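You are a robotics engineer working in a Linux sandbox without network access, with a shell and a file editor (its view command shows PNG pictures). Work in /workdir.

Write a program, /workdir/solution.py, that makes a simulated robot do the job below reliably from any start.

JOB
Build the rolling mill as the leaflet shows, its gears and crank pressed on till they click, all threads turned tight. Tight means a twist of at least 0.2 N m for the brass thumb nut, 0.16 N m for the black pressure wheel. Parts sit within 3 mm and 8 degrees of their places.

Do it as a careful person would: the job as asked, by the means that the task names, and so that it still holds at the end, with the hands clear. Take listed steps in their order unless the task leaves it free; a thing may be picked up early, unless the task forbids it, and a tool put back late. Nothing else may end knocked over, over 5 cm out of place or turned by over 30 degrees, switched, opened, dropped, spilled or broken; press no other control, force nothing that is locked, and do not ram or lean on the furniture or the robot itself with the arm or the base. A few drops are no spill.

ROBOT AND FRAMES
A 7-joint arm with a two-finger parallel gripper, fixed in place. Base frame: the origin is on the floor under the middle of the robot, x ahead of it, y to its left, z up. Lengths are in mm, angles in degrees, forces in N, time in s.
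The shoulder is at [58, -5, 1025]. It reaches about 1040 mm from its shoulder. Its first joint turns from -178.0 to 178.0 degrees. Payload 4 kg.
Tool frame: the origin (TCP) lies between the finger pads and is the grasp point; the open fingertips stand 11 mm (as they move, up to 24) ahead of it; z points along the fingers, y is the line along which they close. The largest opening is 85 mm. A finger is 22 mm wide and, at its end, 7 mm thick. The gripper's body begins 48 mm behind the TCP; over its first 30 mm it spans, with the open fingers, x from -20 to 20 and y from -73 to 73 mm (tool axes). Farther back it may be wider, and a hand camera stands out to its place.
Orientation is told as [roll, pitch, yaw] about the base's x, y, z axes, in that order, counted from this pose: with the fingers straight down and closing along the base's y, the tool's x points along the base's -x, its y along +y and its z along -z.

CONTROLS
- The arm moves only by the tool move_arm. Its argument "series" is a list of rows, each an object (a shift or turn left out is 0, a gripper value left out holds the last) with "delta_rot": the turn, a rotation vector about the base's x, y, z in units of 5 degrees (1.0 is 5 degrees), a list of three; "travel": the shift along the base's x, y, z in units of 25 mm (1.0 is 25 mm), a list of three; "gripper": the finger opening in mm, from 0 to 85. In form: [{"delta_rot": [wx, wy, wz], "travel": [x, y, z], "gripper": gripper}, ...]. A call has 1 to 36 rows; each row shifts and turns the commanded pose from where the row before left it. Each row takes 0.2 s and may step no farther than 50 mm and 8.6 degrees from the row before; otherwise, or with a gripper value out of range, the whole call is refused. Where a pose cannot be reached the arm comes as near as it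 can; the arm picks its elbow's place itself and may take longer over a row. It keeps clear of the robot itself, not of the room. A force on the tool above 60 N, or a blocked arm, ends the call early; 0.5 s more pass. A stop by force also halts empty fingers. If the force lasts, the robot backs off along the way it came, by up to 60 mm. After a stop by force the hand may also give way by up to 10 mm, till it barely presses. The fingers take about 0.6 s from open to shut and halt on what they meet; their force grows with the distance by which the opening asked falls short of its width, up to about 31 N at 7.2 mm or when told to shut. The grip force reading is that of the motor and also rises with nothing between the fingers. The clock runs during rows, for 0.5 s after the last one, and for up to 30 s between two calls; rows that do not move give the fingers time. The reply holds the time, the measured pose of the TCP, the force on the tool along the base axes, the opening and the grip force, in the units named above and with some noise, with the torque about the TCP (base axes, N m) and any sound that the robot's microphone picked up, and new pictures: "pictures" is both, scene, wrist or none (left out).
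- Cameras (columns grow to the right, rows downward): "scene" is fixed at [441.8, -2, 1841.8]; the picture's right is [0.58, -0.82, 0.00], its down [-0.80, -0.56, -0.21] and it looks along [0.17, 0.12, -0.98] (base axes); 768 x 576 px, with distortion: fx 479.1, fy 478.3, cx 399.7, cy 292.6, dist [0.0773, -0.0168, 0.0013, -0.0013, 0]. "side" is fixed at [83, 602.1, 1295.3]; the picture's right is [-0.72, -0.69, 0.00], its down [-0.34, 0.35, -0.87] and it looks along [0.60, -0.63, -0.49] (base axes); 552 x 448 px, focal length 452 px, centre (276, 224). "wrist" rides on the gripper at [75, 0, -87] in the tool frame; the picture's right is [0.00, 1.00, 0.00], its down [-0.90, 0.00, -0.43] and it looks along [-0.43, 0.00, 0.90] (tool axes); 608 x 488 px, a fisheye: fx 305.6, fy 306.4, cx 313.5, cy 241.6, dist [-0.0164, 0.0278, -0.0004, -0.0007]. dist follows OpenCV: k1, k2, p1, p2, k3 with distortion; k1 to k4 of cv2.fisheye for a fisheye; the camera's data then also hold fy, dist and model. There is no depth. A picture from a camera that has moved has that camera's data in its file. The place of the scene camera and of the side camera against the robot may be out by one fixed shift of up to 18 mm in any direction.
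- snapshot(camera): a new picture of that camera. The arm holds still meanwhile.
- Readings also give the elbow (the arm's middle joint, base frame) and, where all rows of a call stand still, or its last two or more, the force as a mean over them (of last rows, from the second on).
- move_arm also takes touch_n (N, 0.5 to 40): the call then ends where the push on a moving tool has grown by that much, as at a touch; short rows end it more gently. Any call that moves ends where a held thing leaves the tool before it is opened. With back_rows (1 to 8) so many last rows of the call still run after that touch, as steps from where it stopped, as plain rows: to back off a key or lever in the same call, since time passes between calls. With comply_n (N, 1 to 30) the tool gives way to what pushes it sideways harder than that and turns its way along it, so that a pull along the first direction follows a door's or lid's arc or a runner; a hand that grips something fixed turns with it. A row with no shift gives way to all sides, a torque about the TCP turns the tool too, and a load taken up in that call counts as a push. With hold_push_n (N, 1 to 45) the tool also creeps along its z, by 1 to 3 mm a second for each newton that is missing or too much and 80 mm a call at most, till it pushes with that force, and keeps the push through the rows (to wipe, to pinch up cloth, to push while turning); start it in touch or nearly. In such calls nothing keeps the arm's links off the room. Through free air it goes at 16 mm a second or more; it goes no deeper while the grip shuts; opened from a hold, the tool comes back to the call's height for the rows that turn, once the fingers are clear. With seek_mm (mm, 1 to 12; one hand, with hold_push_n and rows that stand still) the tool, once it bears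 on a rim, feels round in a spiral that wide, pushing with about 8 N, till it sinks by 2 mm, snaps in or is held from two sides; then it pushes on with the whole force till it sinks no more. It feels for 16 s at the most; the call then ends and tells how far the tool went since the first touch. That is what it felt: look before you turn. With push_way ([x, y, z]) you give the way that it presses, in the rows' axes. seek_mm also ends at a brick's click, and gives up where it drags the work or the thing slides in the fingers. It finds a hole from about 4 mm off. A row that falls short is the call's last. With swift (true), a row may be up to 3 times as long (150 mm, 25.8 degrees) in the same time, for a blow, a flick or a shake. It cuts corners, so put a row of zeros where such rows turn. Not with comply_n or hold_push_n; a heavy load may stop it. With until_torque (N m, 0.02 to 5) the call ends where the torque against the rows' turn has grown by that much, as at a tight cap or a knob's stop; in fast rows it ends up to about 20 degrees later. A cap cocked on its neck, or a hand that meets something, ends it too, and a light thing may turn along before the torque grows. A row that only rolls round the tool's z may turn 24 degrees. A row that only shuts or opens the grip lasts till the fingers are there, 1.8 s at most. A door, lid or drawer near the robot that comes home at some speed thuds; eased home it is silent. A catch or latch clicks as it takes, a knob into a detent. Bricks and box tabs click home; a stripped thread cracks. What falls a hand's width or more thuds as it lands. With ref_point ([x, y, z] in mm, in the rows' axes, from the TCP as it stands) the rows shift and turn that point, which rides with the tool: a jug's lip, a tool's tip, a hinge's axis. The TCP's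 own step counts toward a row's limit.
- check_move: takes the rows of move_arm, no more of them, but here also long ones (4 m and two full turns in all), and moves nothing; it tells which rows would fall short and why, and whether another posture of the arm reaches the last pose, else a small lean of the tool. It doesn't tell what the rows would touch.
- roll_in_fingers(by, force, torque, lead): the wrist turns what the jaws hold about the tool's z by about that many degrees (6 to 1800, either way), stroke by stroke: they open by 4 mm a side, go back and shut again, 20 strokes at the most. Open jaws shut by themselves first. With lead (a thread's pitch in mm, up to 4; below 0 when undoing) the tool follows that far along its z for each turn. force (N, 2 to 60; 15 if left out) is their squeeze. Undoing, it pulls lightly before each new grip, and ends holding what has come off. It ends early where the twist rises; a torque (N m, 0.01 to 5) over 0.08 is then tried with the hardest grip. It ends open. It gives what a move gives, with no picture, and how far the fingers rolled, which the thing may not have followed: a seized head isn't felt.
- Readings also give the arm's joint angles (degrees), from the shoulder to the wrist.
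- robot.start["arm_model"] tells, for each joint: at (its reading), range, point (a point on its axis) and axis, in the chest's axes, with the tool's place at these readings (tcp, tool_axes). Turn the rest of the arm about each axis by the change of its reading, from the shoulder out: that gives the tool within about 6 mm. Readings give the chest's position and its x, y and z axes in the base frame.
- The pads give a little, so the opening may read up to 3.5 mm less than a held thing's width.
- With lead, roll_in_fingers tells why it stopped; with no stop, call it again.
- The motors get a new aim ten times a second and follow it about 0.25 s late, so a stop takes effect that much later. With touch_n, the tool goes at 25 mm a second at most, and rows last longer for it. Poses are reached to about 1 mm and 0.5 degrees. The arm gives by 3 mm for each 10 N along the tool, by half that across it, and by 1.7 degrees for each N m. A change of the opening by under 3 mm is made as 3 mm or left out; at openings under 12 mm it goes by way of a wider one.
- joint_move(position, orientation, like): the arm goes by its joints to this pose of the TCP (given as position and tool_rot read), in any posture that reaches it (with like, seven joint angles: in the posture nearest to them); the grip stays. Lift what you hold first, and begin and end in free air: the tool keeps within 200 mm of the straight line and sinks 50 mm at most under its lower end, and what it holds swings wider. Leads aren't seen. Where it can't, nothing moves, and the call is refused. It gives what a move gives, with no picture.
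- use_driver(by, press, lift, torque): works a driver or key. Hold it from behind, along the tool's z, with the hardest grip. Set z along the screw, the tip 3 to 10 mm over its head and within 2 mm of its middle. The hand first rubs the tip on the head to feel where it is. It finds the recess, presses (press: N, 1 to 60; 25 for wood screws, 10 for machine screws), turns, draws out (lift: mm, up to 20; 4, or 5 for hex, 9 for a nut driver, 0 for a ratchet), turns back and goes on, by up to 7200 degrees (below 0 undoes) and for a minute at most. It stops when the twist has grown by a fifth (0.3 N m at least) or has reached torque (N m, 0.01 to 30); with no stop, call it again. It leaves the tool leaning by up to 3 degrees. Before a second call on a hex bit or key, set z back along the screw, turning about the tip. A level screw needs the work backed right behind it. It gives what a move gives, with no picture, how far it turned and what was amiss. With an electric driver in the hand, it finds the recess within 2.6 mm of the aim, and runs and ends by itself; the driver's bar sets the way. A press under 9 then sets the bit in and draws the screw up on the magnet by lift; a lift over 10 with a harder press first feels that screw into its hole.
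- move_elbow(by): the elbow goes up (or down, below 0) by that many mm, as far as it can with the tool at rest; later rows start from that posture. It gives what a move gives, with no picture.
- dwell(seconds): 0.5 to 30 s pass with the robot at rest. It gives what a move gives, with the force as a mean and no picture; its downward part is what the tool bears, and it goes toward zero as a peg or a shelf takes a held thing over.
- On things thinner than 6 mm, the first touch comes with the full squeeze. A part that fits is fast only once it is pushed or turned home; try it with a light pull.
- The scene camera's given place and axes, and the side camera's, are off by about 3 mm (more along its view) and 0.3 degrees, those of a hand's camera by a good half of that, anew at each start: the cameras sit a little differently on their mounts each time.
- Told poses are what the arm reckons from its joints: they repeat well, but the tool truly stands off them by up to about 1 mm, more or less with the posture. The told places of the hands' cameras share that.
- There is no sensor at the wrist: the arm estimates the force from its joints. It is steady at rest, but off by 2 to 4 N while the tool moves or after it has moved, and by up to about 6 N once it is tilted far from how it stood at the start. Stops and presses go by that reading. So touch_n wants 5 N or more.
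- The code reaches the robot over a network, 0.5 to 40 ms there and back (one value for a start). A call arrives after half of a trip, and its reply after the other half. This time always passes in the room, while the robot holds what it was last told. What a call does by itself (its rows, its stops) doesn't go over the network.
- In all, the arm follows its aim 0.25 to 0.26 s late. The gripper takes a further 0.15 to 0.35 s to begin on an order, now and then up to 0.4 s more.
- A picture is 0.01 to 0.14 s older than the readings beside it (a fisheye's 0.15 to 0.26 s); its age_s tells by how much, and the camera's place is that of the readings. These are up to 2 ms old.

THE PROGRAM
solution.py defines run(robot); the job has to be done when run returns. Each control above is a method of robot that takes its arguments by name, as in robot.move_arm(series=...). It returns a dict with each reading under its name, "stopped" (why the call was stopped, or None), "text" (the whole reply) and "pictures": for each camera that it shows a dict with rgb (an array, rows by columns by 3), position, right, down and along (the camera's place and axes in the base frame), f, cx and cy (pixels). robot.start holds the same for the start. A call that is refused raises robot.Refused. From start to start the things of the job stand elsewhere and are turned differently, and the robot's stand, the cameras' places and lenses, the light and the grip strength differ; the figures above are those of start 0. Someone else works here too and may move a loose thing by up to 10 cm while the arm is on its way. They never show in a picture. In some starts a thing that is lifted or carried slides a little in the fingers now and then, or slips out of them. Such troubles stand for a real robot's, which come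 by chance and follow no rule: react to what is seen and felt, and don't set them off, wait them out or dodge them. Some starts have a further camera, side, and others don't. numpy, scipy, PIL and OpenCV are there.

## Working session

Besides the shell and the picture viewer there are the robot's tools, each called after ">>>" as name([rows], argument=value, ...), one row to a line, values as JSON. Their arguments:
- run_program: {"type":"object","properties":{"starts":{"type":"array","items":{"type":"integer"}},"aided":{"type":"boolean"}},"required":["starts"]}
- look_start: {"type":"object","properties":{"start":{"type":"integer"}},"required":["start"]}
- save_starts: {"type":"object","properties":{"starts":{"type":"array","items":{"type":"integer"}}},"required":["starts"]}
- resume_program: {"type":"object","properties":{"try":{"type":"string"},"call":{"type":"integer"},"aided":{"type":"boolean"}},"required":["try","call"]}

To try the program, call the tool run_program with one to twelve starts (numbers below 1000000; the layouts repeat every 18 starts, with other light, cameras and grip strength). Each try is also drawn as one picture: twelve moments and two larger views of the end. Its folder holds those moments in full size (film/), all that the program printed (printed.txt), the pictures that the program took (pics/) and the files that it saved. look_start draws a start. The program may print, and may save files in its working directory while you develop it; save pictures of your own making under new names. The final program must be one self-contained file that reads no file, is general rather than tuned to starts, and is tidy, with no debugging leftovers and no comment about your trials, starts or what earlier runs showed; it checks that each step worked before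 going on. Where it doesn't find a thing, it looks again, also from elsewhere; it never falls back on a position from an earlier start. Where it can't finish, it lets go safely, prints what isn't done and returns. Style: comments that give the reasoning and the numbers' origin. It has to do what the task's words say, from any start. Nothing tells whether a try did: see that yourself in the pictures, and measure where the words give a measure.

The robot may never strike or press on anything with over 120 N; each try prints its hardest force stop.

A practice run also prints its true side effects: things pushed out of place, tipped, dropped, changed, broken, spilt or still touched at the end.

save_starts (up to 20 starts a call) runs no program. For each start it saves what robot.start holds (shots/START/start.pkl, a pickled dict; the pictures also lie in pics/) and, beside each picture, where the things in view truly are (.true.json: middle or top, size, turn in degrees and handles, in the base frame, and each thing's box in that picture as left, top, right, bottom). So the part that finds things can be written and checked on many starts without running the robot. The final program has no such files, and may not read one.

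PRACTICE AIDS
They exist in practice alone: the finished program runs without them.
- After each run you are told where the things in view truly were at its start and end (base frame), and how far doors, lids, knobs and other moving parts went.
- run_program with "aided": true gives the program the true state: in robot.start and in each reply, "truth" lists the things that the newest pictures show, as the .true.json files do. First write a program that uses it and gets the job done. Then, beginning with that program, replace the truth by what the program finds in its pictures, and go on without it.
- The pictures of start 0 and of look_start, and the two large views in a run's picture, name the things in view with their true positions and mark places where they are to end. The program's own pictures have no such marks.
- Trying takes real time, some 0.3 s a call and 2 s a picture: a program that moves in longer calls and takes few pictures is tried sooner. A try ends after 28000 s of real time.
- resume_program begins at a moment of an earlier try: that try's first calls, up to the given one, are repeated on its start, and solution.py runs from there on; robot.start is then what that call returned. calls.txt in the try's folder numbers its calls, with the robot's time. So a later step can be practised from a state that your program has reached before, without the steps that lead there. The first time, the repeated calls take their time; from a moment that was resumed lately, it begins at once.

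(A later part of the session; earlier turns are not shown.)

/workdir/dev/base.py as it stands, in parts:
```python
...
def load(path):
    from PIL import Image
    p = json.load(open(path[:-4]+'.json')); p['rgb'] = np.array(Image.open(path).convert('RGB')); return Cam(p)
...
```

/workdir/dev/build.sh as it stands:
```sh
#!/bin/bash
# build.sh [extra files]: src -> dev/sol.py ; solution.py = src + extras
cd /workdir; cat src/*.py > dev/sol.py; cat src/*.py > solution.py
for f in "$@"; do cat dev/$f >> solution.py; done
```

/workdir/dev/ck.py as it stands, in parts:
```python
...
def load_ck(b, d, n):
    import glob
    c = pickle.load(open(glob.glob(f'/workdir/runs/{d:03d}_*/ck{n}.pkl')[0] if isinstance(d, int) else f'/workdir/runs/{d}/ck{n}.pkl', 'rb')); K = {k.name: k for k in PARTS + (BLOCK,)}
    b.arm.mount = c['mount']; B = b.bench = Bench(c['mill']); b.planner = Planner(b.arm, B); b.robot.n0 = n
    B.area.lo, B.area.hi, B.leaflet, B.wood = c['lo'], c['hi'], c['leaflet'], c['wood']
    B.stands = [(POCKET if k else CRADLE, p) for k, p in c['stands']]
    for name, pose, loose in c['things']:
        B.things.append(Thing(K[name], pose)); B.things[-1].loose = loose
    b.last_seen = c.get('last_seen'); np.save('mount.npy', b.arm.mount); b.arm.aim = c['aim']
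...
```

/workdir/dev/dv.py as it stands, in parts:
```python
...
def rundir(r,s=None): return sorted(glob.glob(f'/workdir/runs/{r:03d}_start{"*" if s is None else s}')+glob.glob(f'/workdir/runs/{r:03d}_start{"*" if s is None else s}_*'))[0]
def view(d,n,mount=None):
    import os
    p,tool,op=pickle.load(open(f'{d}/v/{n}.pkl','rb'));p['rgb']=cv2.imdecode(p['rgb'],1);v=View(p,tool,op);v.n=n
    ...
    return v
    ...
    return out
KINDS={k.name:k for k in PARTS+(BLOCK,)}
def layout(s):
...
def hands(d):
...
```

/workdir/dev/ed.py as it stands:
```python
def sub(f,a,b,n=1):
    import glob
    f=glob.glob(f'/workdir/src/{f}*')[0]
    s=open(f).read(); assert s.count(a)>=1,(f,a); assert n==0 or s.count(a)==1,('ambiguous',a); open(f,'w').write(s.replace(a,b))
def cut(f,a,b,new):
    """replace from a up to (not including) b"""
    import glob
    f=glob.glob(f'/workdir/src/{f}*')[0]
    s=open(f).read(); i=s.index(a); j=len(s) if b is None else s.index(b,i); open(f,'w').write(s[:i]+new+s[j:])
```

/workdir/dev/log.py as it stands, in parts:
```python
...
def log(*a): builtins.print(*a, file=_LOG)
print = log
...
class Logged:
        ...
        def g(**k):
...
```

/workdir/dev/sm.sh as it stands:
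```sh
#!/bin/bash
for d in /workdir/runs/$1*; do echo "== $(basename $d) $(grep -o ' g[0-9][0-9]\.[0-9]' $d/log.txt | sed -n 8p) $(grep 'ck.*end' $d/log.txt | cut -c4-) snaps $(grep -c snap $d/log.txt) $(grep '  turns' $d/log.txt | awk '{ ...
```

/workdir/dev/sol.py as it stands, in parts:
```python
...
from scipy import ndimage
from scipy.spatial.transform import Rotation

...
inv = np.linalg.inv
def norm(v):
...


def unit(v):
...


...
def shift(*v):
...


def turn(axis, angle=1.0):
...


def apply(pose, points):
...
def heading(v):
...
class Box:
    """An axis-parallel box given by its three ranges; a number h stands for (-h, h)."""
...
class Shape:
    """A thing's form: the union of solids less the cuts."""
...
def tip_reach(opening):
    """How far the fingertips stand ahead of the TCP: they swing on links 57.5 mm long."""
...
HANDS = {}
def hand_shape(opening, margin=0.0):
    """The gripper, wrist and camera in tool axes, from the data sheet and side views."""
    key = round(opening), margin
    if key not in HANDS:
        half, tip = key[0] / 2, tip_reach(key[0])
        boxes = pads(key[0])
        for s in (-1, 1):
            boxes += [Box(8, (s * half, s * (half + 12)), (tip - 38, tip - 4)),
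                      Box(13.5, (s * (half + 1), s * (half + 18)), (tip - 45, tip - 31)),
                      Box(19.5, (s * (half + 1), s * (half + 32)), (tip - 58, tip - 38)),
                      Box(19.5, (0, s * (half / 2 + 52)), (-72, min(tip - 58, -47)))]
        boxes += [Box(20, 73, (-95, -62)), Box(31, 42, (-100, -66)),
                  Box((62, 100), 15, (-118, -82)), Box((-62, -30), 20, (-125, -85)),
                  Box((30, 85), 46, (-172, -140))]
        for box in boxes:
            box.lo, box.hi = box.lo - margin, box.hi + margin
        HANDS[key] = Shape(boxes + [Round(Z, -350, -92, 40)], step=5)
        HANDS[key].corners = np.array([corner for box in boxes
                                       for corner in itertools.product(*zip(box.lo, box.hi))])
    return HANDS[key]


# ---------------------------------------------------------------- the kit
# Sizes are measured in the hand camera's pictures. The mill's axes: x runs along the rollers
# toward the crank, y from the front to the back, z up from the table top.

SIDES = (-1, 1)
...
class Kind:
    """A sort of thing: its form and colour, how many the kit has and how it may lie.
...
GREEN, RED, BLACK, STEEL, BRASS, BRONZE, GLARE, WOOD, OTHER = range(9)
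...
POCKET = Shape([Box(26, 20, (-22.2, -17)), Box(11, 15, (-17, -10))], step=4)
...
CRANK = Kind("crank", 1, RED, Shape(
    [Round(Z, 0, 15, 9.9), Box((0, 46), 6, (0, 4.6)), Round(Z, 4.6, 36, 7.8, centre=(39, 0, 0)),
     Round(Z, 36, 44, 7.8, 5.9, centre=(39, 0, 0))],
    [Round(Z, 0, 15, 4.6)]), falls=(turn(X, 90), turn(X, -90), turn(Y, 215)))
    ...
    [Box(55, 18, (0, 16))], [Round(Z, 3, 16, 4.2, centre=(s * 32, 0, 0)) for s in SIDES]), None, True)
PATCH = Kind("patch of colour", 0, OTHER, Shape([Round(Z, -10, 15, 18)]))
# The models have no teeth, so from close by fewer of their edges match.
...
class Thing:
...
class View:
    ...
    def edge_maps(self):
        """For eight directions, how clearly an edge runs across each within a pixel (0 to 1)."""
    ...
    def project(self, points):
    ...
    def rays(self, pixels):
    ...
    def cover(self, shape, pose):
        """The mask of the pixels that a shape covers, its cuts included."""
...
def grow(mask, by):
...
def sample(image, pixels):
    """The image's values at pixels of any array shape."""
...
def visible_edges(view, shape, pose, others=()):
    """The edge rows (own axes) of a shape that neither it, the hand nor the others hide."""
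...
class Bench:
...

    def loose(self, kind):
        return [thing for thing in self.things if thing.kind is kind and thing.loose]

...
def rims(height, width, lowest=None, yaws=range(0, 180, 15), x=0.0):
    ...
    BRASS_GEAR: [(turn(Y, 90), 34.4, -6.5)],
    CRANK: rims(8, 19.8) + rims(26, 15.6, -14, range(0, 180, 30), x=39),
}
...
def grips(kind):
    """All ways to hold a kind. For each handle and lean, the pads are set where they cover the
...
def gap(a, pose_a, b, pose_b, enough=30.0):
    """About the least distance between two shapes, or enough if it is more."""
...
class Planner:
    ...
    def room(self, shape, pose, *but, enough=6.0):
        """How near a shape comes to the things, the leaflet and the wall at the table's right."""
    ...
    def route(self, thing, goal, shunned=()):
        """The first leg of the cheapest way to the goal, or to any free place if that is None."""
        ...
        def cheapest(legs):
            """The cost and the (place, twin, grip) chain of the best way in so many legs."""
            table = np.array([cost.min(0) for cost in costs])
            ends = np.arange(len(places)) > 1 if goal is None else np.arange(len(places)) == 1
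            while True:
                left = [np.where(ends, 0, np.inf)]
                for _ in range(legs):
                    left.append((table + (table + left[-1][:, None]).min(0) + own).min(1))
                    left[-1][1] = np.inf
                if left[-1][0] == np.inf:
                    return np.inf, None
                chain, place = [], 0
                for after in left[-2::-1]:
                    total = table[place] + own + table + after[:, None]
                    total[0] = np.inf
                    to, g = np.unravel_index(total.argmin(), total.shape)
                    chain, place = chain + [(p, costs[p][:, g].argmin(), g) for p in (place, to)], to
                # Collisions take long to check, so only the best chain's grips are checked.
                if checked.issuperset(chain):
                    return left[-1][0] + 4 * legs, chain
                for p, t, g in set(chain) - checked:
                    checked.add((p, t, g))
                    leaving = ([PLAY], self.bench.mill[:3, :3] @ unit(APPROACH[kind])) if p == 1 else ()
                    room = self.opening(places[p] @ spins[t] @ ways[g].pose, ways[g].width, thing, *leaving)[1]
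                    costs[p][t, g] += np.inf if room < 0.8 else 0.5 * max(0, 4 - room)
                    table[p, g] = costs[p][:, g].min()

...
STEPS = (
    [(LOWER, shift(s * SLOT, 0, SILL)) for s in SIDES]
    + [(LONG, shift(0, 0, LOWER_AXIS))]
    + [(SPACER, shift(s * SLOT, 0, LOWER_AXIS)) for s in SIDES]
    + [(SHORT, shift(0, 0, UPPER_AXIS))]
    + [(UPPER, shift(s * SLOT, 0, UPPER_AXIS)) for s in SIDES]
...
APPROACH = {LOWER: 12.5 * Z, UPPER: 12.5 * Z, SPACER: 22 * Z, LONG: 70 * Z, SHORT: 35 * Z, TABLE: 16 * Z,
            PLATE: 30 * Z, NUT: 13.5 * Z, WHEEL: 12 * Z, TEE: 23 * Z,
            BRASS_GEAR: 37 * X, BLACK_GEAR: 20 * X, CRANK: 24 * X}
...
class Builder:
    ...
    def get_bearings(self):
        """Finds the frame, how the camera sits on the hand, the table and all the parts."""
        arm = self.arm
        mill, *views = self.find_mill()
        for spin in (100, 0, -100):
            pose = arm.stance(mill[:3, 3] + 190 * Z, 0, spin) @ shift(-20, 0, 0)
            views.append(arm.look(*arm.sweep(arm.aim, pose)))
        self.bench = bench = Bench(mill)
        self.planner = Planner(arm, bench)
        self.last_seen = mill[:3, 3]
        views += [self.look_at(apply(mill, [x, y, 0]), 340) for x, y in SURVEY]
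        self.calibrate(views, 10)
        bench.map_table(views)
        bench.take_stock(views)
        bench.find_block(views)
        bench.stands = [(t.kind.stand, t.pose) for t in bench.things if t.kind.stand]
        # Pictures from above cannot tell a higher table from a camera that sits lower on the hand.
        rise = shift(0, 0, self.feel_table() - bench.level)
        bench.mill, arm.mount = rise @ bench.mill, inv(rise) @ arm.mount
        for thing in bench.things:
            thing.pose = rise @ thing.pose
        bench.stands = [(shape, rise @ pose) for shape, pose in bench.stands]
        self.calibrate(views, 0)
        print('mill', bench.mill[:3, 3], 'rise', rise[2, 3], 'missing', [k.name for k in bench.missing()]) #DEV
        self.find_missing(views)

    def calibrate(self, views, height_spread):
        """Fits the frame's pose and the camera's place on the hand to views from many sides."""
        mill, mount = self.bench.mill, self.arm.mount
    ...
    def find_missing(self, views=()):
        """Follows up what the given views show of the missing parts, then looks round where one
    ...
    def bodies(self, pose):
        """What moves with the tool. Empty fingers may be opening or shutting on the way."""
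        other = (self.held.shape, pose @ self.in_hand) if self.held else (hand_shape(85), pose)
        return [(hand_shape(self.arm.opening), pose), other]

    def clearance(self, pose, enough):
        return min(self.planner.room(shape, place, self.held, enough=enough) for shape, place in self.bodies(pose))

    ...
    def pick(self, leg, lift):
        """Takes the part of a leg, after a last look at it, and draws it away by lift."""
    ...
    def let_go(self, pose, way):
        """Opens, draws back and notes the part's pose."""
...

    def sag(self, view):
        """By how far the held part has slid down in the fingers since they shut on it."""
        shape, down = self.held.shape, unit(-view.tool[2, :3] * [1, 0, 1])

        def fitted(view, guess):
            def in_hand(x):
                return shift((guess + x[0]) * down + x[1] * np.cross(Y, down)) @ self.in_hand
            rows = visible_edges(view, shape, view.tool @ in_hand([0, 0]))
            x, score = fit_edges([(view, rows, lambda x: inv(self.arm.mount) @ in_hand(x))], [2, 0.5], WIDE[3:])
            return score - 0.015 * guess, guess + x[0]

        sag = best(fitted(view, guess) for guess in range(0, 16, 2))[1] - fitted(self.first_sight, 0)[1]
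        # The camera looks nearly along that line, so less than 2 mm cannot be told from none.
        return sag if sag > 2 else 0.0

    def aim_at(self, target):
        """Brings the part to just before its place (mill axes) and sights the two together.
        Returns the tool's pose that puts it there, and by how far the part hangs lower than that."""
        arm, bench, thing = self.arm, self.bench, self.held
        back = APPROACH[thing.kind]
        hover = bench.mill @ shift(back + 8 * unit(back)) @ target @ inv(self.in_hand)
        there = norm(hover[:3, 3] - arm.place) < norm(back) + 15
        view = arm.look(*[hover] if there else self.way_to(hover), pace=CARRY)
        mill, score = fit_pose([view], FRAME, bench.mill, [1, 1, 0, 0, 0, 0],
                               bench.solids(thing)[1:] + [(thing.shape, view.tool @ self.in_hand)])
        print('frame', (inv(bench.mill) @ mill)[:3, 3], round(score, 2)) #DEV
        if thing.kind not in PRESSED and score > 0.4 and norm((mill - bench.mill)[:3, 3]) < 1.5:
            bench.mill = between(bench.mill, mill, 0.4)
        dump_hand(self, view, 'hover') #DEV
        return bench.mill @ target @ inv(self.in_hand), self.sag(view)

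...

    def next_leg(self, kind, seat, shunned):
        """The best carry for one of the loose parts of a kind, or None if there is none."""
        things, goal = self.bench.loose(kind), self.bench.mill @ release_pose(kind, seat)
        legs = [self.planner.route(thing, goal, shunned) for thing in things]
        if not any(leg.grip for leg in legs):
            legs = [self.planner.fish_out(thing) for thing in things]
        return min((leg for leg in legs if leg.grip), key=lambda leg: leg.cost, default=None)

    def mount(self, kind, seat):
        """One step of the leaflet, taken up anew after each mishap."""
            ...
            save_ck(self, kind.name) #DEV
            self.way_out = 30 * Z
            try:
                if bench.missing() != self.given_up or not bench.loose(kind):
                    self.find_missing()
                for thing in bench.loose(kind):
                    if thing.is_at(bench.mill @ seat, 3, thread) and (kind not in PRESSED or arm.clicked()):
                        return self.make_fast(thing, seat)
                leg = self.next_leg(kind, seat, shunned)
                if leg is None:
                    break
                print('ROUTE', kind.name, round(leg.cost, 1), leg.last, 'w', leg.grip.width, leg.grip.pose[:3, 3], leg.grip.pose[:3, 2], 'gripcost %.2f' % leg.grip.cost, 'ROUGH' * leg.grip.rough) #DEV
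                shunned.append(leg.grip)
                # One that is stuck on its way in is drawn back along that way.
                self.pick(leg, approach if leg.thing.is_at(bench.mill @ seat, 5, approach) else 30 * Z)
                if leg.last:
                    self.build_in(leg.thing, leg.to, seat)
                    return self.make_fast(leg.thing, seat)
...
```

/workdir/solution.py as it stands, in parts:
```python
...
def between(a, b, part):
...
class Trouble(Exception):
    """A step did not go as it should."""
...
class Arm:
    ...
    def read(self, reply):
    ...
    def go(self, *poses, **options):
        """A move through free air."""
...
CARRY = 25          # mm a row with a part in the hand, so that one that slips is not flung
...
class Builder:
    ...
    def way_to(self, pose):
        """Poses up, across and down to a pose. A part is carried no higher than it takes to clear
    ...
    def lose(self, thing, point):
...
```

```bash
cd /workdir/dev; cat > ts2.py <<'E'
from dv import *
import sys
def sag2(first, view, shape, in_hand):
    down = unit(-view.tool[2, :3] * [1, 0, 1]); pose=first.tool@in_hand
    rows=visible_edges(first,shape,pose);P=apply(pose,rows[:,:3])
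    pixels=np.argwhere(grow(first.cover(shape,pose),3)&~grow(first.cover(hand_shape(first.opening,1.0),first.tool),2))[:,::-1]
    if len(pixels)<50: return np.zeros(1),len(pixels)
    depth=norm(P-first.eye)[cKDTree(first.project(P)).query(pixels)[1]]
    pts=apply(inv(first.tool),first.eye+first.rays(pixels)*depth[:,None])
    a=first.edge_maps[:,pixels[:,1],pixels[:,0]].T.ravel();m=np.ascontiguousarray(view.edge_maps.transpose(1,2,0))
    out=[]
    for s in np.arange(0,15,1):
        px=view.project(apply(view.tool,pts+s*down));b=np.stack([sample(e,px) for e in view.edge_maps],1).ravel();out.append(np.corrcoef(a,b)[0,1])
    return np.array(out),len(pixels)
class F: pass
for r,s in [(20,4),(20,2),(22,3),(22,6),(22,7),(22,8),(22,10),(22,11),(22,12),(22,13),(22,15),(22,17)]:
    d=rundir(r,s)
    for k,a,b,I,e in hands(d):
        down=unit(-b.tool[2,:3]*[1,0,1]);f=F();f.held=k;f.in_hand=I;f.first_sight=a;f.arm=F();f.arm.mount=np.load(d+'/mount.npy')
        old=Builder.sag(f,b);c,n=sag2(a,b,k.shape,I)
        t=None if e[0] is None or e[1] is None else np.r_[(e[1][0]-e[0][0])@down,(e[1][0]-e[0][0])@np.cross(Y,down),e[1][1]-e[0][1]]
        if old or c.argmax()>1 or (t is not None and abs(t[0])>1.5) or n<300 or c.max()<.5: print(r,s,f'{k.name:15}',a.n,b.n,'old %.1f'%old,'new',c.argmax(),'%.2f %.2f'%(c[0],c.max()),n,'true',t)
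E
python3 ts2.py
```

```text
20 4 lower bearing   23 24 old 0.0 new 0 0.46 0.46 2472 true None
20 4 long roller     45 46 old 2.2 new 3 0.64 0.73 17749 true None
20 4 long roller     45 47 old 3.4 new 3 0.62 0.72 17749 true None
20 4 spacer          64 65 old 7.0 new 0 0.59 0.59 2934 true None
20 4 short roller    68 69 old 0.0 new 2 0.65 0.71 16181 true None
20 4 thumb nut       106 107 old 9.4 new 9 0.07 0.76 3062 true [ 9.3  -0.06 -0.2 ]
20 4 thumb nut       106 108 old 11.0 new 11 0.16 0.74 3062 true [11.1   0.63 -1.41]
20 4 centre gear     127 128 old 3.1 new 1 0.65 0.66 4651 true [-0.19  0.17  0.01]
20 4 crank           148 149 old 0.0 new 2 0.33 0.50 5727 true None
20 2 brass gear      101 102 old 2.4 new 0 0.71 0.71 4925 true None
22 3 upper bearing   56 57 old 0.0 new 1 0.45 0.47 2304 true [-0.6  -0.49 -0.09]
22 3 crank           108 109 old 0.0 new 0 0.43 0.43 3615 true None
22 6 spacer          32 33 old 4.4 new 4 0.30 0.75 3162 true None
22 6 steel table     52 53 old 0.0 new 1 0.67 0.70 8738 true [2.7  0.68 6.  ]
22 6 pressure wheel  70 71 old 4.4 new 0 0.76 0.76 6025 true [ 0.3  -0.3  -0.09]
22 6 pressure wheel  75 76 old 4.8 new 0 0.76 0.76 6093 true [ 0.78  0.09 -0.01]
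22 6 crank           100 101 old 2.8 new 0 0.65 0.65 7586 true None
22 7 crank           101 103 old 3.6 new 0 0.56 0.56 2869 true None
22 7 crank           105 107 old 0.0 new 0 0.39 0.39 1988 true None
22 7 crank           109 110 old 2.0 new 0 0.65 0.65 2092 true None
22 7 crank           109 111 old 0.0 new 0 0.34 0.34 2092 true None
22 8 short roller    43 44 old 2.1 new 3 0.65 0.74 16234 true None
22 8 pressure wheel  92 93 old 5.6 new 4 0.44 0.64 6005 true [1.78 0.48 0.8 ]
22 10 pressure wheel  75 76 old 4.4 new 0 0.72 0.72 6013 true [-0.37 -0.29  0.06]
22 11 long roller     24 25 old 2.2 new 1 0.68 0.69 15260 true None
22 12 upper bearing   42 43 old 0.0 new 3 0.52 0.74 2371 true [ 2.7   0.43 -0.14]
22 12 thumb nut       62 63 old 2.3 new 2 0.40 0.66 3000 true [ 1.8  -0.19 -1.  ]
22 12 pressure wheel  72 73 old 4.4 new 5 0.25 0.51 4435 true [ 4.8  -0.25 -0.  ]
22 12 black gear      90 91 old 2.0 new 0 0.38 0.38 5358 true None
22 13 pressure wheel  93 94 old 0.0 new 0 0.25 0.25 6570 true [-0.94  0.54  1.69]
22 15 top plate       67 68 old 5.8 new 6 0.43 0.71 30269 true [ 5.3   0.62 -0.14]
22 15 centre gear     91 92 old 0.0 new 0 0.49 0.49 6643 true [-0.32 -0.65 -0.05]
22 15 black gear      99 100 old 0.0 new 0 0.45 0.45 5222 true None
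```

```bash
cd /workdir/dev; cat > /tmp/e.py <<'E'
import sys; sys.path.insert(0,'/workdir/dev')
from ed import *
sub('00','from scipy.spatial.transform','from scipy.spatial import KDTree\nfrom scipy.spatial.transform')
cut('70','    def sag(self, view):','    def aim_at','''    def sag(self, view):
        """By how far the held part has slid down in the fingers: the shift that best lays the
        edges it showed as they shut on those that it shows now."""
        first, shape = self.first_sight, self.held.shape
        pose, down = first.tool @ self.in_hand, unit(-view.tool[2, :3] * [1, 0, 1])
        pixels = np.argwhere(grow(first.cover(shape, pose), 3) & ~grow(~first.open_pixels, 2))[:, ::-1]
        edges = apply(pose, visible_edges(first, shape, pose)[:, :3])
        if len(pixels) < 300 or not len(edges):
            return 0
        depths = norm(edges - first.eye)[KDTree(first.project(edges)).query(pixels)[1]]
        points = apply(inv(first.tool), first.eye + first.rays(pixels) * depths[:, None])
        before = np.ravel([sample(edge_map, pixels) for edge_map in first.edge_maps])
        likeness = []
        for sag in range(15):
            moved = view.project(apply(view.tool, points + sag * down))
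            now = np.ravel([sample(edge_map, moved) for edge_map in view.edge_maps])
            likeness.append(unit(before - before.mean()) @ unit(now - now.mean()))
        return int(np.argmax(likeness)) if max(likeness) > likeness[0] + 0.05 else 0

''')
sub('20','''    return HANDS[key]
''','''    return HANDS[key]


# The hand with all the space that its fingers pass through as they open or shut.
BUSY_HAND = Shape(hand_shape(85).solids + [Box(11, 50, (-48, tip_reach(40))), Box(11, 28, (-48, tip_reach(11)))], step=5)
''')
cut('70','        other = (self.held.shape','    def clearance','''        if self.held is None:
            return [(BUSY_HAND, pose)]
        return [(hand_shape(self.arm.opening), pose), (self.held.shape, pose @ self.in_hand)]

''')
sub('70','''"""What moves with the tool. Empty fingers may be opening or shutting on the way."""''','''"""What moves with the tool."""''')
sub('25','''PATCH = Kind(''','''TRAY = Kind("gears' tray", 1, WOOD, Shape([Box(41.6, 19.6, (0, 5.5))] + [
    Box((x + s * 6.7, x + s * 10.9), 14.8, (5.5, 12.4)) for x in (-25, 25) for s in SIDES]), None, True)
PATCH = Kind(''')
sub('60','''    CRANK: rims(8, 19.8)''','''    TRAY: rims(2.7, 39.2, None, [0]),
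    CRANK: rims(8, 19.8)''')
sub('60','unit(APPROACH[kind])) if p == 1','unit(APPROACH.get(kind, Z))) if p == 1')
sub('50','''    def loose(self, kind):''','''    def note_stands(self):
        """The wooden stands hardly show against the table, but the parts that lie in them do."""
        self.stands = [(t.kind.stand, t.pose) for t in self.things
                       if t.kind.stand and abs(t.pose[2, 3] + t.kind.stand.lo[2] - self.level) < 2]

    def loose(self, kind):''')
sub('70','''        bench.stands = [(t.kind.stand, t.pose) for t in bench.things if t.kind.stand]
''','''        bench.note_stands()
''')
sub('70','''        bench.stands = [(shape, rise @ pose) for shape, pose in bench.stands]
''','')
sub('70','''        self.find_missing(views)

''','''        self.find_missing(views)
        bench.note_stands()

''')
sub('70','''    def next_leg(self''','''    def slide_tray(self, seat):
        """Slides the gears' empty tray aside, by the least that will do, if the crank would meet it."""
        bench = self.bench
        pockets = [pose[:3, 3] for shape, pose in bench.stands if shape is POCKET]
        if len(pockets) != 2:
            return
        pose = shift(*np.mean(pockets, 0)[:2], bench.level) @ turn(Z, heading(pockets[0] - pockets[1]))
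        tray = Thing(TRAY, pose)
        bench.things.append(tray)
        bench.stands = [stand for stand in bench.stands if stand[0] is not POCKET]
        path = [bench.mill @ shift(x, 0, 0) @ seat for x in (0, 16, 32)]
        # The job lets other things end up to 50 mm from where they were.
        for far, bearing in itertools.product(range(0, 37, 4), (90, -90, 45, -45, 0)):
            offset = (bench.mill @ turn(Z, bearing))[:3, 0] * far
            goal = shift(offset) @ pose
            if min(gap(TRAY.shape, goal, CRANK.shape, shift(0, 0, 4) @ place) for place in path) > 5:
                if far == 0:
                    return
                leg = self.planner.route(tray, goal)
                if leg.last and self.planner.room(TRAY.shape, goal, tray) > 3:
                    print('TRAY', far, bearing, leg.cost, leg.grip.pose[:3, 2:]) #DEV
                    self.pick(leg, offset)
                    return self.let_go(goal, Z)

    def next_leg(self''')
sub('70','''                leg = self.next_leg(kind, seat, shunned)
''','''                if kind is CRANK:
                    self.slide_tray(seat)
                leg = self.next_leg(kind, seat, shunned)
''')
E
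python3 /tmp/e.py; sed -i 's/PARTS + (BLOCK,)/PARTS + (BLOCK, TRAY)/' ck.py; sed -i 's/PARTS+(BLOCK,)/PARTS+(BLOCK,TRAY)/' dv.py; ./build.sh log.py ck.py
cat > t4.py <<'E'
from dv import *
B=layout(7);P=[t.pose[:3,3] for t in B.things if t.kind.stand is POCKET];pose=shift(*np.mean(P,0)[:2],B.level)@turn(Z,heading(P[0]-P[1]));seat=STEPS[-1][1]
for up in (0,4):
  for be in (90,-90,45): print(up,be,np.array([min(gap(TRAY.shape,shift((B.mill@turn(Z,be))[:3,0]*f)@pose,CRANK.shape,B.mill@shift(x,0,up)@seat) for x in (0,16,32)) for f in range(0,37,4)]))
print([(g.pose[:3,3].round(1).tolist(),round(g.cost,2)) for g in grips(TRAY)])
E
python3 t4.py; grep "== ck" ../runs/022_start7/log.txt | tail -8
```

```text
0 90 [-5.4  -3.32 -1.52  2.15  4.31  6.53  9.26 13.04 16.35 19.56]
0 -90 [-5.4  -5.4  -5.39 -5.4  -5.39 -5.4  -5.4  -5.4  -5.37 -2.83]
0 45 [-5.4  -4.25 -1.85  0.81  2.4   4.18  5.59  7.95 10.56 13.4 ]
4 90 [-1.4  -0.36  1.3   3.39  6.11  8.53 10.5  13.23 17.11 21.01]
4 -90 [-1.4  -1.4  -1.4  -1.4  -1.4  -1.4  -1.4  -1.4  -1.39 -0.06]
4 45 [-1.4  -0.89  0.6   2.66  5.01  6.3   7.94  9.54 11.1  13.71]
[([-21.5, 0.0, 22.0], np.float64(3.02)), ([-21.5, 0.0, 22.0], np.float64(3.02)), ([-20.3, 0.0, 23.0], np.float64(2.93)), ([-20.3, 0.0, 23.0], np.float64(2.93)), ([-17.7, 0.0, 24.1], np.float64(2.93)), ([-17.7, 0.0, 24.1], np.float64(2.93)), ([-17.9, 0.0, 24.8], np.float64(2.75)), ([-17.9, 0.0, 24.8], np.float64(2.75)), ([-16.7, 0.0, 25.7], np.float64(2.71)), ([-16.7, 0.0, 25.7], np.float64(2.71)), ([-15.1, 0.0, 26.0], np.float64(2.59)), ([-15.1, 0.0, 26.0], np.float64(2.59)), ([-13.6, 0.0, 26.3], np.float64(2.46)), ([-13.6, 0.0, 26.3], np.float64(2.46)), ([-11.1, 0.0, 26.5], np.float64(2.17)), ([-11.1, 0.0, 26.5], np.float64(2.17)), ([-9.6, 0.0, 26.1], np.float64(1.92)), ([-9.6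, 0.0, 26.1], np.float64(1.92)), ([-7.3, 0.0, 25.9], np.float64(1.48)), ([-7.3, 0.0, 25.9], np.float64(1.48)), ([-4.0, 0.0, 25.6], np.float64(0.99)), ([-4.0, 0.0, 25.6], np.float64(0.99)), ([-1.9, 0.0, 24.9], np.float64(0.94)), ([-1.9, 0.0, 24.9], np.float64(0.94)), ([0.0, 0.0, 24.0], np.float64(0.88)), ([0.0, 0.0, 24.0], np.float64(0.88)), ([1.9, 0.0, 24.9], np.float64(0.94)), ([1.9, 0.0, 24.9], np.float64(0.94)), ([4.0, 0.0, 25.6], np.float64(0.99)), ([4.0, 0.0, 25.6], np.float64(0.99)), ([7.3, 0.0, 25.9], np.float64(1.48)), ([7.3, 0.0, 25.9], np.float64(1.48)), ([9.6, 0.0, 26.1], np.float64(1.92)), ([9.6, 0.0, 26.1], np.float64(1.92)), ([11.1, 0.0, 26.5], np.float64(2.17)), ([11.1, 0.0, 26.5], np.float64(2.17)), ([13.6, 0.0, 26.3], np.float64(2.46)), ([13.6, 0.0, 26.3], np.float64(2.46)), ([15.1, 0.0, 26.0], np.float64(2.59)), ([15.1, 0.0, 26.0], np.float64(2.59)), ([16.7, 0.0, 25.7], np.float64(2.71)), ([16.7, 0.0, 25.7], np.float64(2.71)), ([17.9, 0.0, 24.8], np.float64(2.75)), ([17.9, 0.0, 24.8], np.float64(2.75)), ([17.7, 0.0, 24.1], np.float64(2.93)), ([17.7, 0.0, 24.1], np.float64(2.93)), ([20.3, 0.0, 23.0], np.float64(2.93)), ([20.3, 0.0, 23.0], np.float64(2.93)), ([21.5, 0.0, 22.0], np.float64(3.02)), ([21.5, 0.0, 22.0], np.float64(3.02))]
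== ck 242 brass gear real 2299s cpu 64s
== ck 254 black gear real 2354s cpu 68s
== ck 266 crank real 2407s cpu 71s
== ck 275 crank real 2444s cpu 77s
== ck 301 crank real 2637s cpu 78s
== ck 325 crank real 2763s cpu 78s
== ck 349 crank real 2872s cpu 79s
== ck 364 end real 2919s cpu 80s
```

```bash
cd /workdir/dev; python3 - <<'E'
from ed import *
sub('70','CRANK.shape, shift(0, 0, 4) @ place)','CRANK.shape, place)')
E
cat > drop.py <<'E'

# ======== dev: let parts go over the mill, to practise the recovery ========
_aim = Builder.aim_at
_st = {}
def aim_at(self, target):
    arm, bench, thing = self.arm, self.bench, self.held
    rng = _st.setdefault('rng', np.random.default_rng(int(abs(self.robot.start['pictures']['scene']['position'][0]) * 100)))
    key = (thing.kind.name, tuple(target[:2, 3].round(-1)))
    if key not in _st and bench.mill[1, 3] > -300:
        _st[key] = 1
        if rng.random() < P_DROP:
            back = APPROACH[thing.kind]
            hover = bench.mill @ shift(back + 8 * unit(back)) @ target @ inv(self.in_hand)
            way = [arm.aim] + self.way_to(hover); fine = []
            far = rng.uniform(25, 85)
            for k, (a, b) in enumerate(zip(way, way[1:])):
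                fine += [(k, between(a, b, f)) for f in np.linspace(0, 1, 6)[1:]]
            k, p = next((k, p) for k, p in fine if norm((p @ self.in_hand - bench.mill)[:2, 3]) < far or norm((p - hover)[:2, 3]) < 12)
            arm.go(*way[1:k + 1], p, pace=CARRY)
            log('DROP', thing.kind.name, apply(inv(bench.mill) @ arm.pose @ self.in_hand, thing.shape.middle))
            arm.go(grip=self.width + 14, rest=3); arm.go(shift(0, 0, 25) @ arm.aim); arm.go(grip=0, rest=4)
            self.lose(thing, arm.place); self.held = None
            raise _Dropped()
    return _aim(self, target)
class _Dropped(Exception): pass
_bi = Builder.build_in
def build_in(self, *a):
    try: return _bi(self, *a)
    except _Dropped: raise Trouble('dropped on purpose')
Builder.aim_at, Builder.build_in = aim_at, build_in
def make_fast(self, thing, seat): thing.loose = False
Builder.make_fast = make_fast
P_DROP = 0.3
E
./build.sh log.py ck.py drop.py; sed -i 's/|SLID/|SLID|DROP|ROUGH|TRAY/' sm.sh; python3 -c "
import os;os.chdir('/tmp');exec(open('/workdir/solution.py').read())"
```

```text
(no output)
```

>>> run_program(starts=[25,18,19,20,22,24,28,30,32,33], aided=true)

```text
start 25: the program ran to its end; ended at 670 s after 247 calls; force stops 0; side effects: none; picture: runs/023_start25/film.png
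truly, at the start (base frame, mm): 
truly, at the end (base frame, mm): bronze bearing middle [164.0, -530.0, 784.0], turned 0.0 degrees; black spacer block middle [248.0, -530.0, 811.0], turned -180.0 degrees; bronze bearing middle [248.0, -530.0, 839.0], turned -180.0 degrees; steel feed table middle [207.0, -485.0, 806.0], turned 180.0 degrees; bronze bearing middle [249.0, -530.0, 784.0], turned 0.0 degrees; black spacer block middle [165.0, -530.0, 811.0], turned -180.0 degrees; bronze bearing middle [165.0, -530.0, 839.0], turned 180.0 degrees; steel feed table middle [207.0, -575.0, 806.0], turned 180.0 degrees; long steel roll middle [192.0, -530.0, 794.0], turned -89.0 degrees; short steel roll middle [200.0, -530.0, 829.0], turned 90.0 degrees; green mill bridge middle [207.0, -530.0, 870.0], turned 180.0 degrees; silver handle wheel middle [206.0, -530.0, 890.0], turned -2.0 degrees; brass thumb nut middle [165.0, -565.0, 876.0], turned -68.0 degrees; brass thumb nut middle [249.0, -495.0, 876.0], turned -125.0 degrees; black pressure wheel middle [165.0, -530.0, 876.0], turned -17.0 degrees; black pressure wheel middle [249.0, -530.0, 876.0], turned 11.0 degrees
solution.py:1528: RuntimeWarning: Mean of empty slice.
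  choice = best([choice, (merit - 2 * hidden.mean(), pose)])
  ret = ret.dtype.type(ret / rcount)

start 18: the program ran to its end; ended at 557 s after 177 calls; force stops 0; side effects: none; picture: runs/023_start18/film.png
truly, at the start (base frame, mm): 
truly, at the end (base frame, mm): 
FAILED Trouble('the long roller could not be brought to its place')

start 19: the program ran to its end; ended at 1280 s after 450 calls; force stops 0; side effects: mill wheel is still touched; picture: runs/023_start19/film.png
truly, at the start (base frame, mm): 
truly, at the end (base frame, mm): bronze bearing middle [576.0, 244.0, 784.0], turned -46.0 degrees; black spacer block middle [576.0, 245.0, 811.0], turned 135.0 degrees; bronze bearing middle [517.0, 303.0, 839.0], turned -45.0 degrees; steel feed table middle [578.0, 306.0, 806.0], turned 135.0 degrees; bronze bearing middle [517.0, 303.0, 784.0], turned 135.0 degrees; black spacer block middle [517.0, 304.0, 811.0], turned 135.0 degrees; bronze bearing middle [576.0, 244.0, 839.0], turned -45.0 degrees; steel feed table middle [515.0, 242.0, 806.0], turned 135.0 degrees; long steel roll middle [557.0, 263.0, 794.0], turned 45.0 degrees; short steel roll middle [552.0, 269.0, 829.0], turned 45.0 degrees; green mill bridge middle [546.0, 274.0, 870.0], turned 135.0 degrees; silver handle wheel middle [643.0, 60.0, 803.0], turned -76.0 degrees; brass thumb nut middle [492.0, 279.0, 876.0], turned 165.0 degrees; brass thumb nut middle [601.0, 269.0, 876.0], turned -53.0 degrees; black pressure wheel middle [576.0, 244.0, 876.0], turned -86.0 degrees; black pressure wheel middle [517.0, 304.0, 876.0], turned 70.0 degrees
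FAILED Trouble('the centre gear could not be brought to its place')

start 20: the program ran to its end; ended at 430 s after 151 calls; force stops 0; side effects: none; picture: runs/023_start20/film.png
truly, at the start (base frame, mm): 
truly, at the end (base frame, mm): 
FAILED Trouble('the long roller could not be brought to its place')

start 22: the program ran to its end; ended at 681 s after 239 calls; force stops 0; side effects: none; picture: runs/023_start22/film.png
truly, at the start (base frame, mm): 
truly, at the end (base frame, mm): bronze bearing middle [541.0, 208.0, 784.0], turned -45.0 degrees; black spacer block middle [541.0, 208.0, 811.0], turned -45.0 degrees; bronze bearing middle [524.0, 259.0, 773.0], turned 52.0 degrees; steel feed table middle [847.0, -13.0, 745.0], turned 123.0 degrees; bronze bearing middle [481.0, 268.0, 784.0], turned -45.0 degrees; black spacer block middle [481.0, 268.0, 811.0], turned 135.0 degrees; bronze bearing middle [481.0, 268.0, 839.0], turned -46.0 degrees; steel feed table middle [707.0, -48.0, 745.0], turned -27.0 degrees; long steel roll middle [521.0, 228.0, 794.0], turned 45.0 degrees; short steel roll middle [516.0, 233.0, 829.0], turned 45.0 degrees; green mill bridge middle [685.0, 201.0, 758.0], turned -65.0 degrees; silver handle wheel middle [909.0, 94.0, 759.0], turned -159.0 degrees; brass thumb nut middle [627.0, 361.0, 748.0], turned 94.0 degrees; brass thumb nut middle [425.0, 76.0, 748.0], turned -165.0 degrees; black pressure wheel middle [668.0, -167.0, 762.0], turned -152.0 degrees; black pressure wheel middle [543.0, 36.0, 762.0], turned 147.0 degrees
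FAILED Trouble('the upper bearing could not be brought to its place')

start 24: the program ran to its end; ended at 704 s after 203 calls; force stops 0; side effects: none; picture: runs/023_start24/film.png
truly, at the start (base frame, mm): 
truly, at the end (base frame, mm): 
FAILED Trouble('the short roller could not be brought to its place')

start 28: the program ran to its end; ended at 792 s after 294 calls; force stops 0; side effects: none; picture: runs/023_start28/film.png
truly, at the start (base frame, mm): 
truly, at the end (base frame, mm): 
FAILED Trouble('the upper bearing could not be brought to its place')

start 30: the program ran to its end; ended at 367 s after 133 calls; force stops 0; side effects: none; picture: runs/023_start30/film.png
truly, at the start (base frame, mm): 
truly, at the end (base frame, mm): 
FAILED Trouble('the short roller could not be brought to its place')

start 32: the program ran to its end; ended at 446 s after 170 calls; force stops 0; side effects: none; picture: runs/023_start32/film.png
truly, at the start (base frame, mm): 
truly, at the end (base frame, mm): bronze bearing middle [577.0, 173.0, 784.0], turned -45.0 degrees; black spacer block middle [517.0, 233.0, 811.0], turned -45.0 degrees; bronze bearing middle [577.0, 173.0, 839.0], turned -45.0 degrees; steel feed table middle [578.0, 235.0, 806.0], turned -45.0 degrees; bronze bearing middle [517.0, 233.0, 784.0], turned -45.0 degrees; black spacer block middle [576.0, 173.0, 811.0], turned 135.0 degrees; bronze bearing middle [517.0, 233.0, 839.0], turned -45.0 degrees; steel feed table middle [514.0, 171.0, 806.0], turned -45.0 degrees; long steel roll middle [558.0, 192.0, 794.0], turned 45.0 degrees; short steel roll middle [552.0, 198.0, 829.0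], turned 45.0 degrees; green mill bridge middle [733.0, 232.0, 757.0], turned -127.0 degrees; silver handle wheel middle [687.0, -121.0, 759.0], turned 68.0 degrees; brass thumb nut middle [287.0, 280.0, 748.0], turned 89.0 degrees; brass thumb nut middle [527.0, 359.0, 748.0], turned 31.0 degrees; black pressure wheel middle [551.0, 82.0, 762.0], turned -161.0 degrees; black pressure wheel middle [562.0, -37.0, 762.0], turned -88.0 degrees
FAILED Trouble('the top plate could not be brought to its place')

start 33: the program ran to its end; ended at 472 s after 153 calls; force stops 0; side effects: none; picture: runs/023_start33/film.png
truly, at the start (base frame, mm): 
truly, at the end (base frame, mm): 
FAILED Trouble('the long roller could not be brought to its place')
```

```bash
cd /workdir; ls src dev runs | head -150; wc -l src/*
```

```text
dev:
base.py
build.sh
ck.py
dims.py
drop.py
dv.py
e1.py
e2.py
e3.py
e4.py
e5.py
e6.py
e7.py
e8.py
ed.py
layout0.pkl
layout1.pkl
layout10.pkl
layout11.pkl
layout12.pkl
layout13.pkl
layout14.pkl
layout15.pkl
layout16.pkl
layout17.pkl
layout2.pkl
layout3.pkl
layout4.pkl
layout5.pkl
layout6.pkl
layout7.pkl
layout8.pkl
layout9.pkl
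lg.sh
log.py
m.py
q.py
sm.sh
sol.py
t.py
t2.py
t3.py
t4.py
t5.py
te.py
tm.py
tp.py
ts.py
ts2.py
vw.py

runs:
001_start0
003_start0
004_start0
005_start0
007_start1
007_start10
007_start11
007_start13
007_start17
007_start9
008_start12
008_start16
009_start12
009_start16
010_start0
010_start1
010_start2
010_start3
010_start4
010_start5
011_start10
011_start11
011_start12
011_start13
011_start14
011_start15
011_start16
011_start17
011_start6
011_start7
011_start8
011_start9
012_start14
013_start14
014_start14
015_start14
016_start14
017_start14
018_start14
019_start0
019_start3
019_start9
020_start1
020_start16
020_start2
020_start27
020_start34
020_start4
020_start5
020_start9
022_start10
022_start11
022_start12
022_start13
022_start15
022_start17
022_start3
022_start6
022_start7
022_start8
023_start18
023_start19
023_start20
023_start22
023_start24
023_start25
023_start28
023_start30
023_start32
023_start33

src:
00_head.py
10_geom.py
20_shapes.py
25_parts.py
30_view.py
40_arm.py
50_bench.py
60_plan.py
65_steps.py
70_builder.py
    12 src/00_head.py
   185 src/10_geom.py
    41 src/20_shapes.py
   122 src/25_parts.py
   210 src/30_view.py
   191 src/40_arm.py
   332 src/50_bench.py
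   252 src/60_plan.py
    38 src/65_steps.py
   522 src/70_builder.py
  1905 total
```

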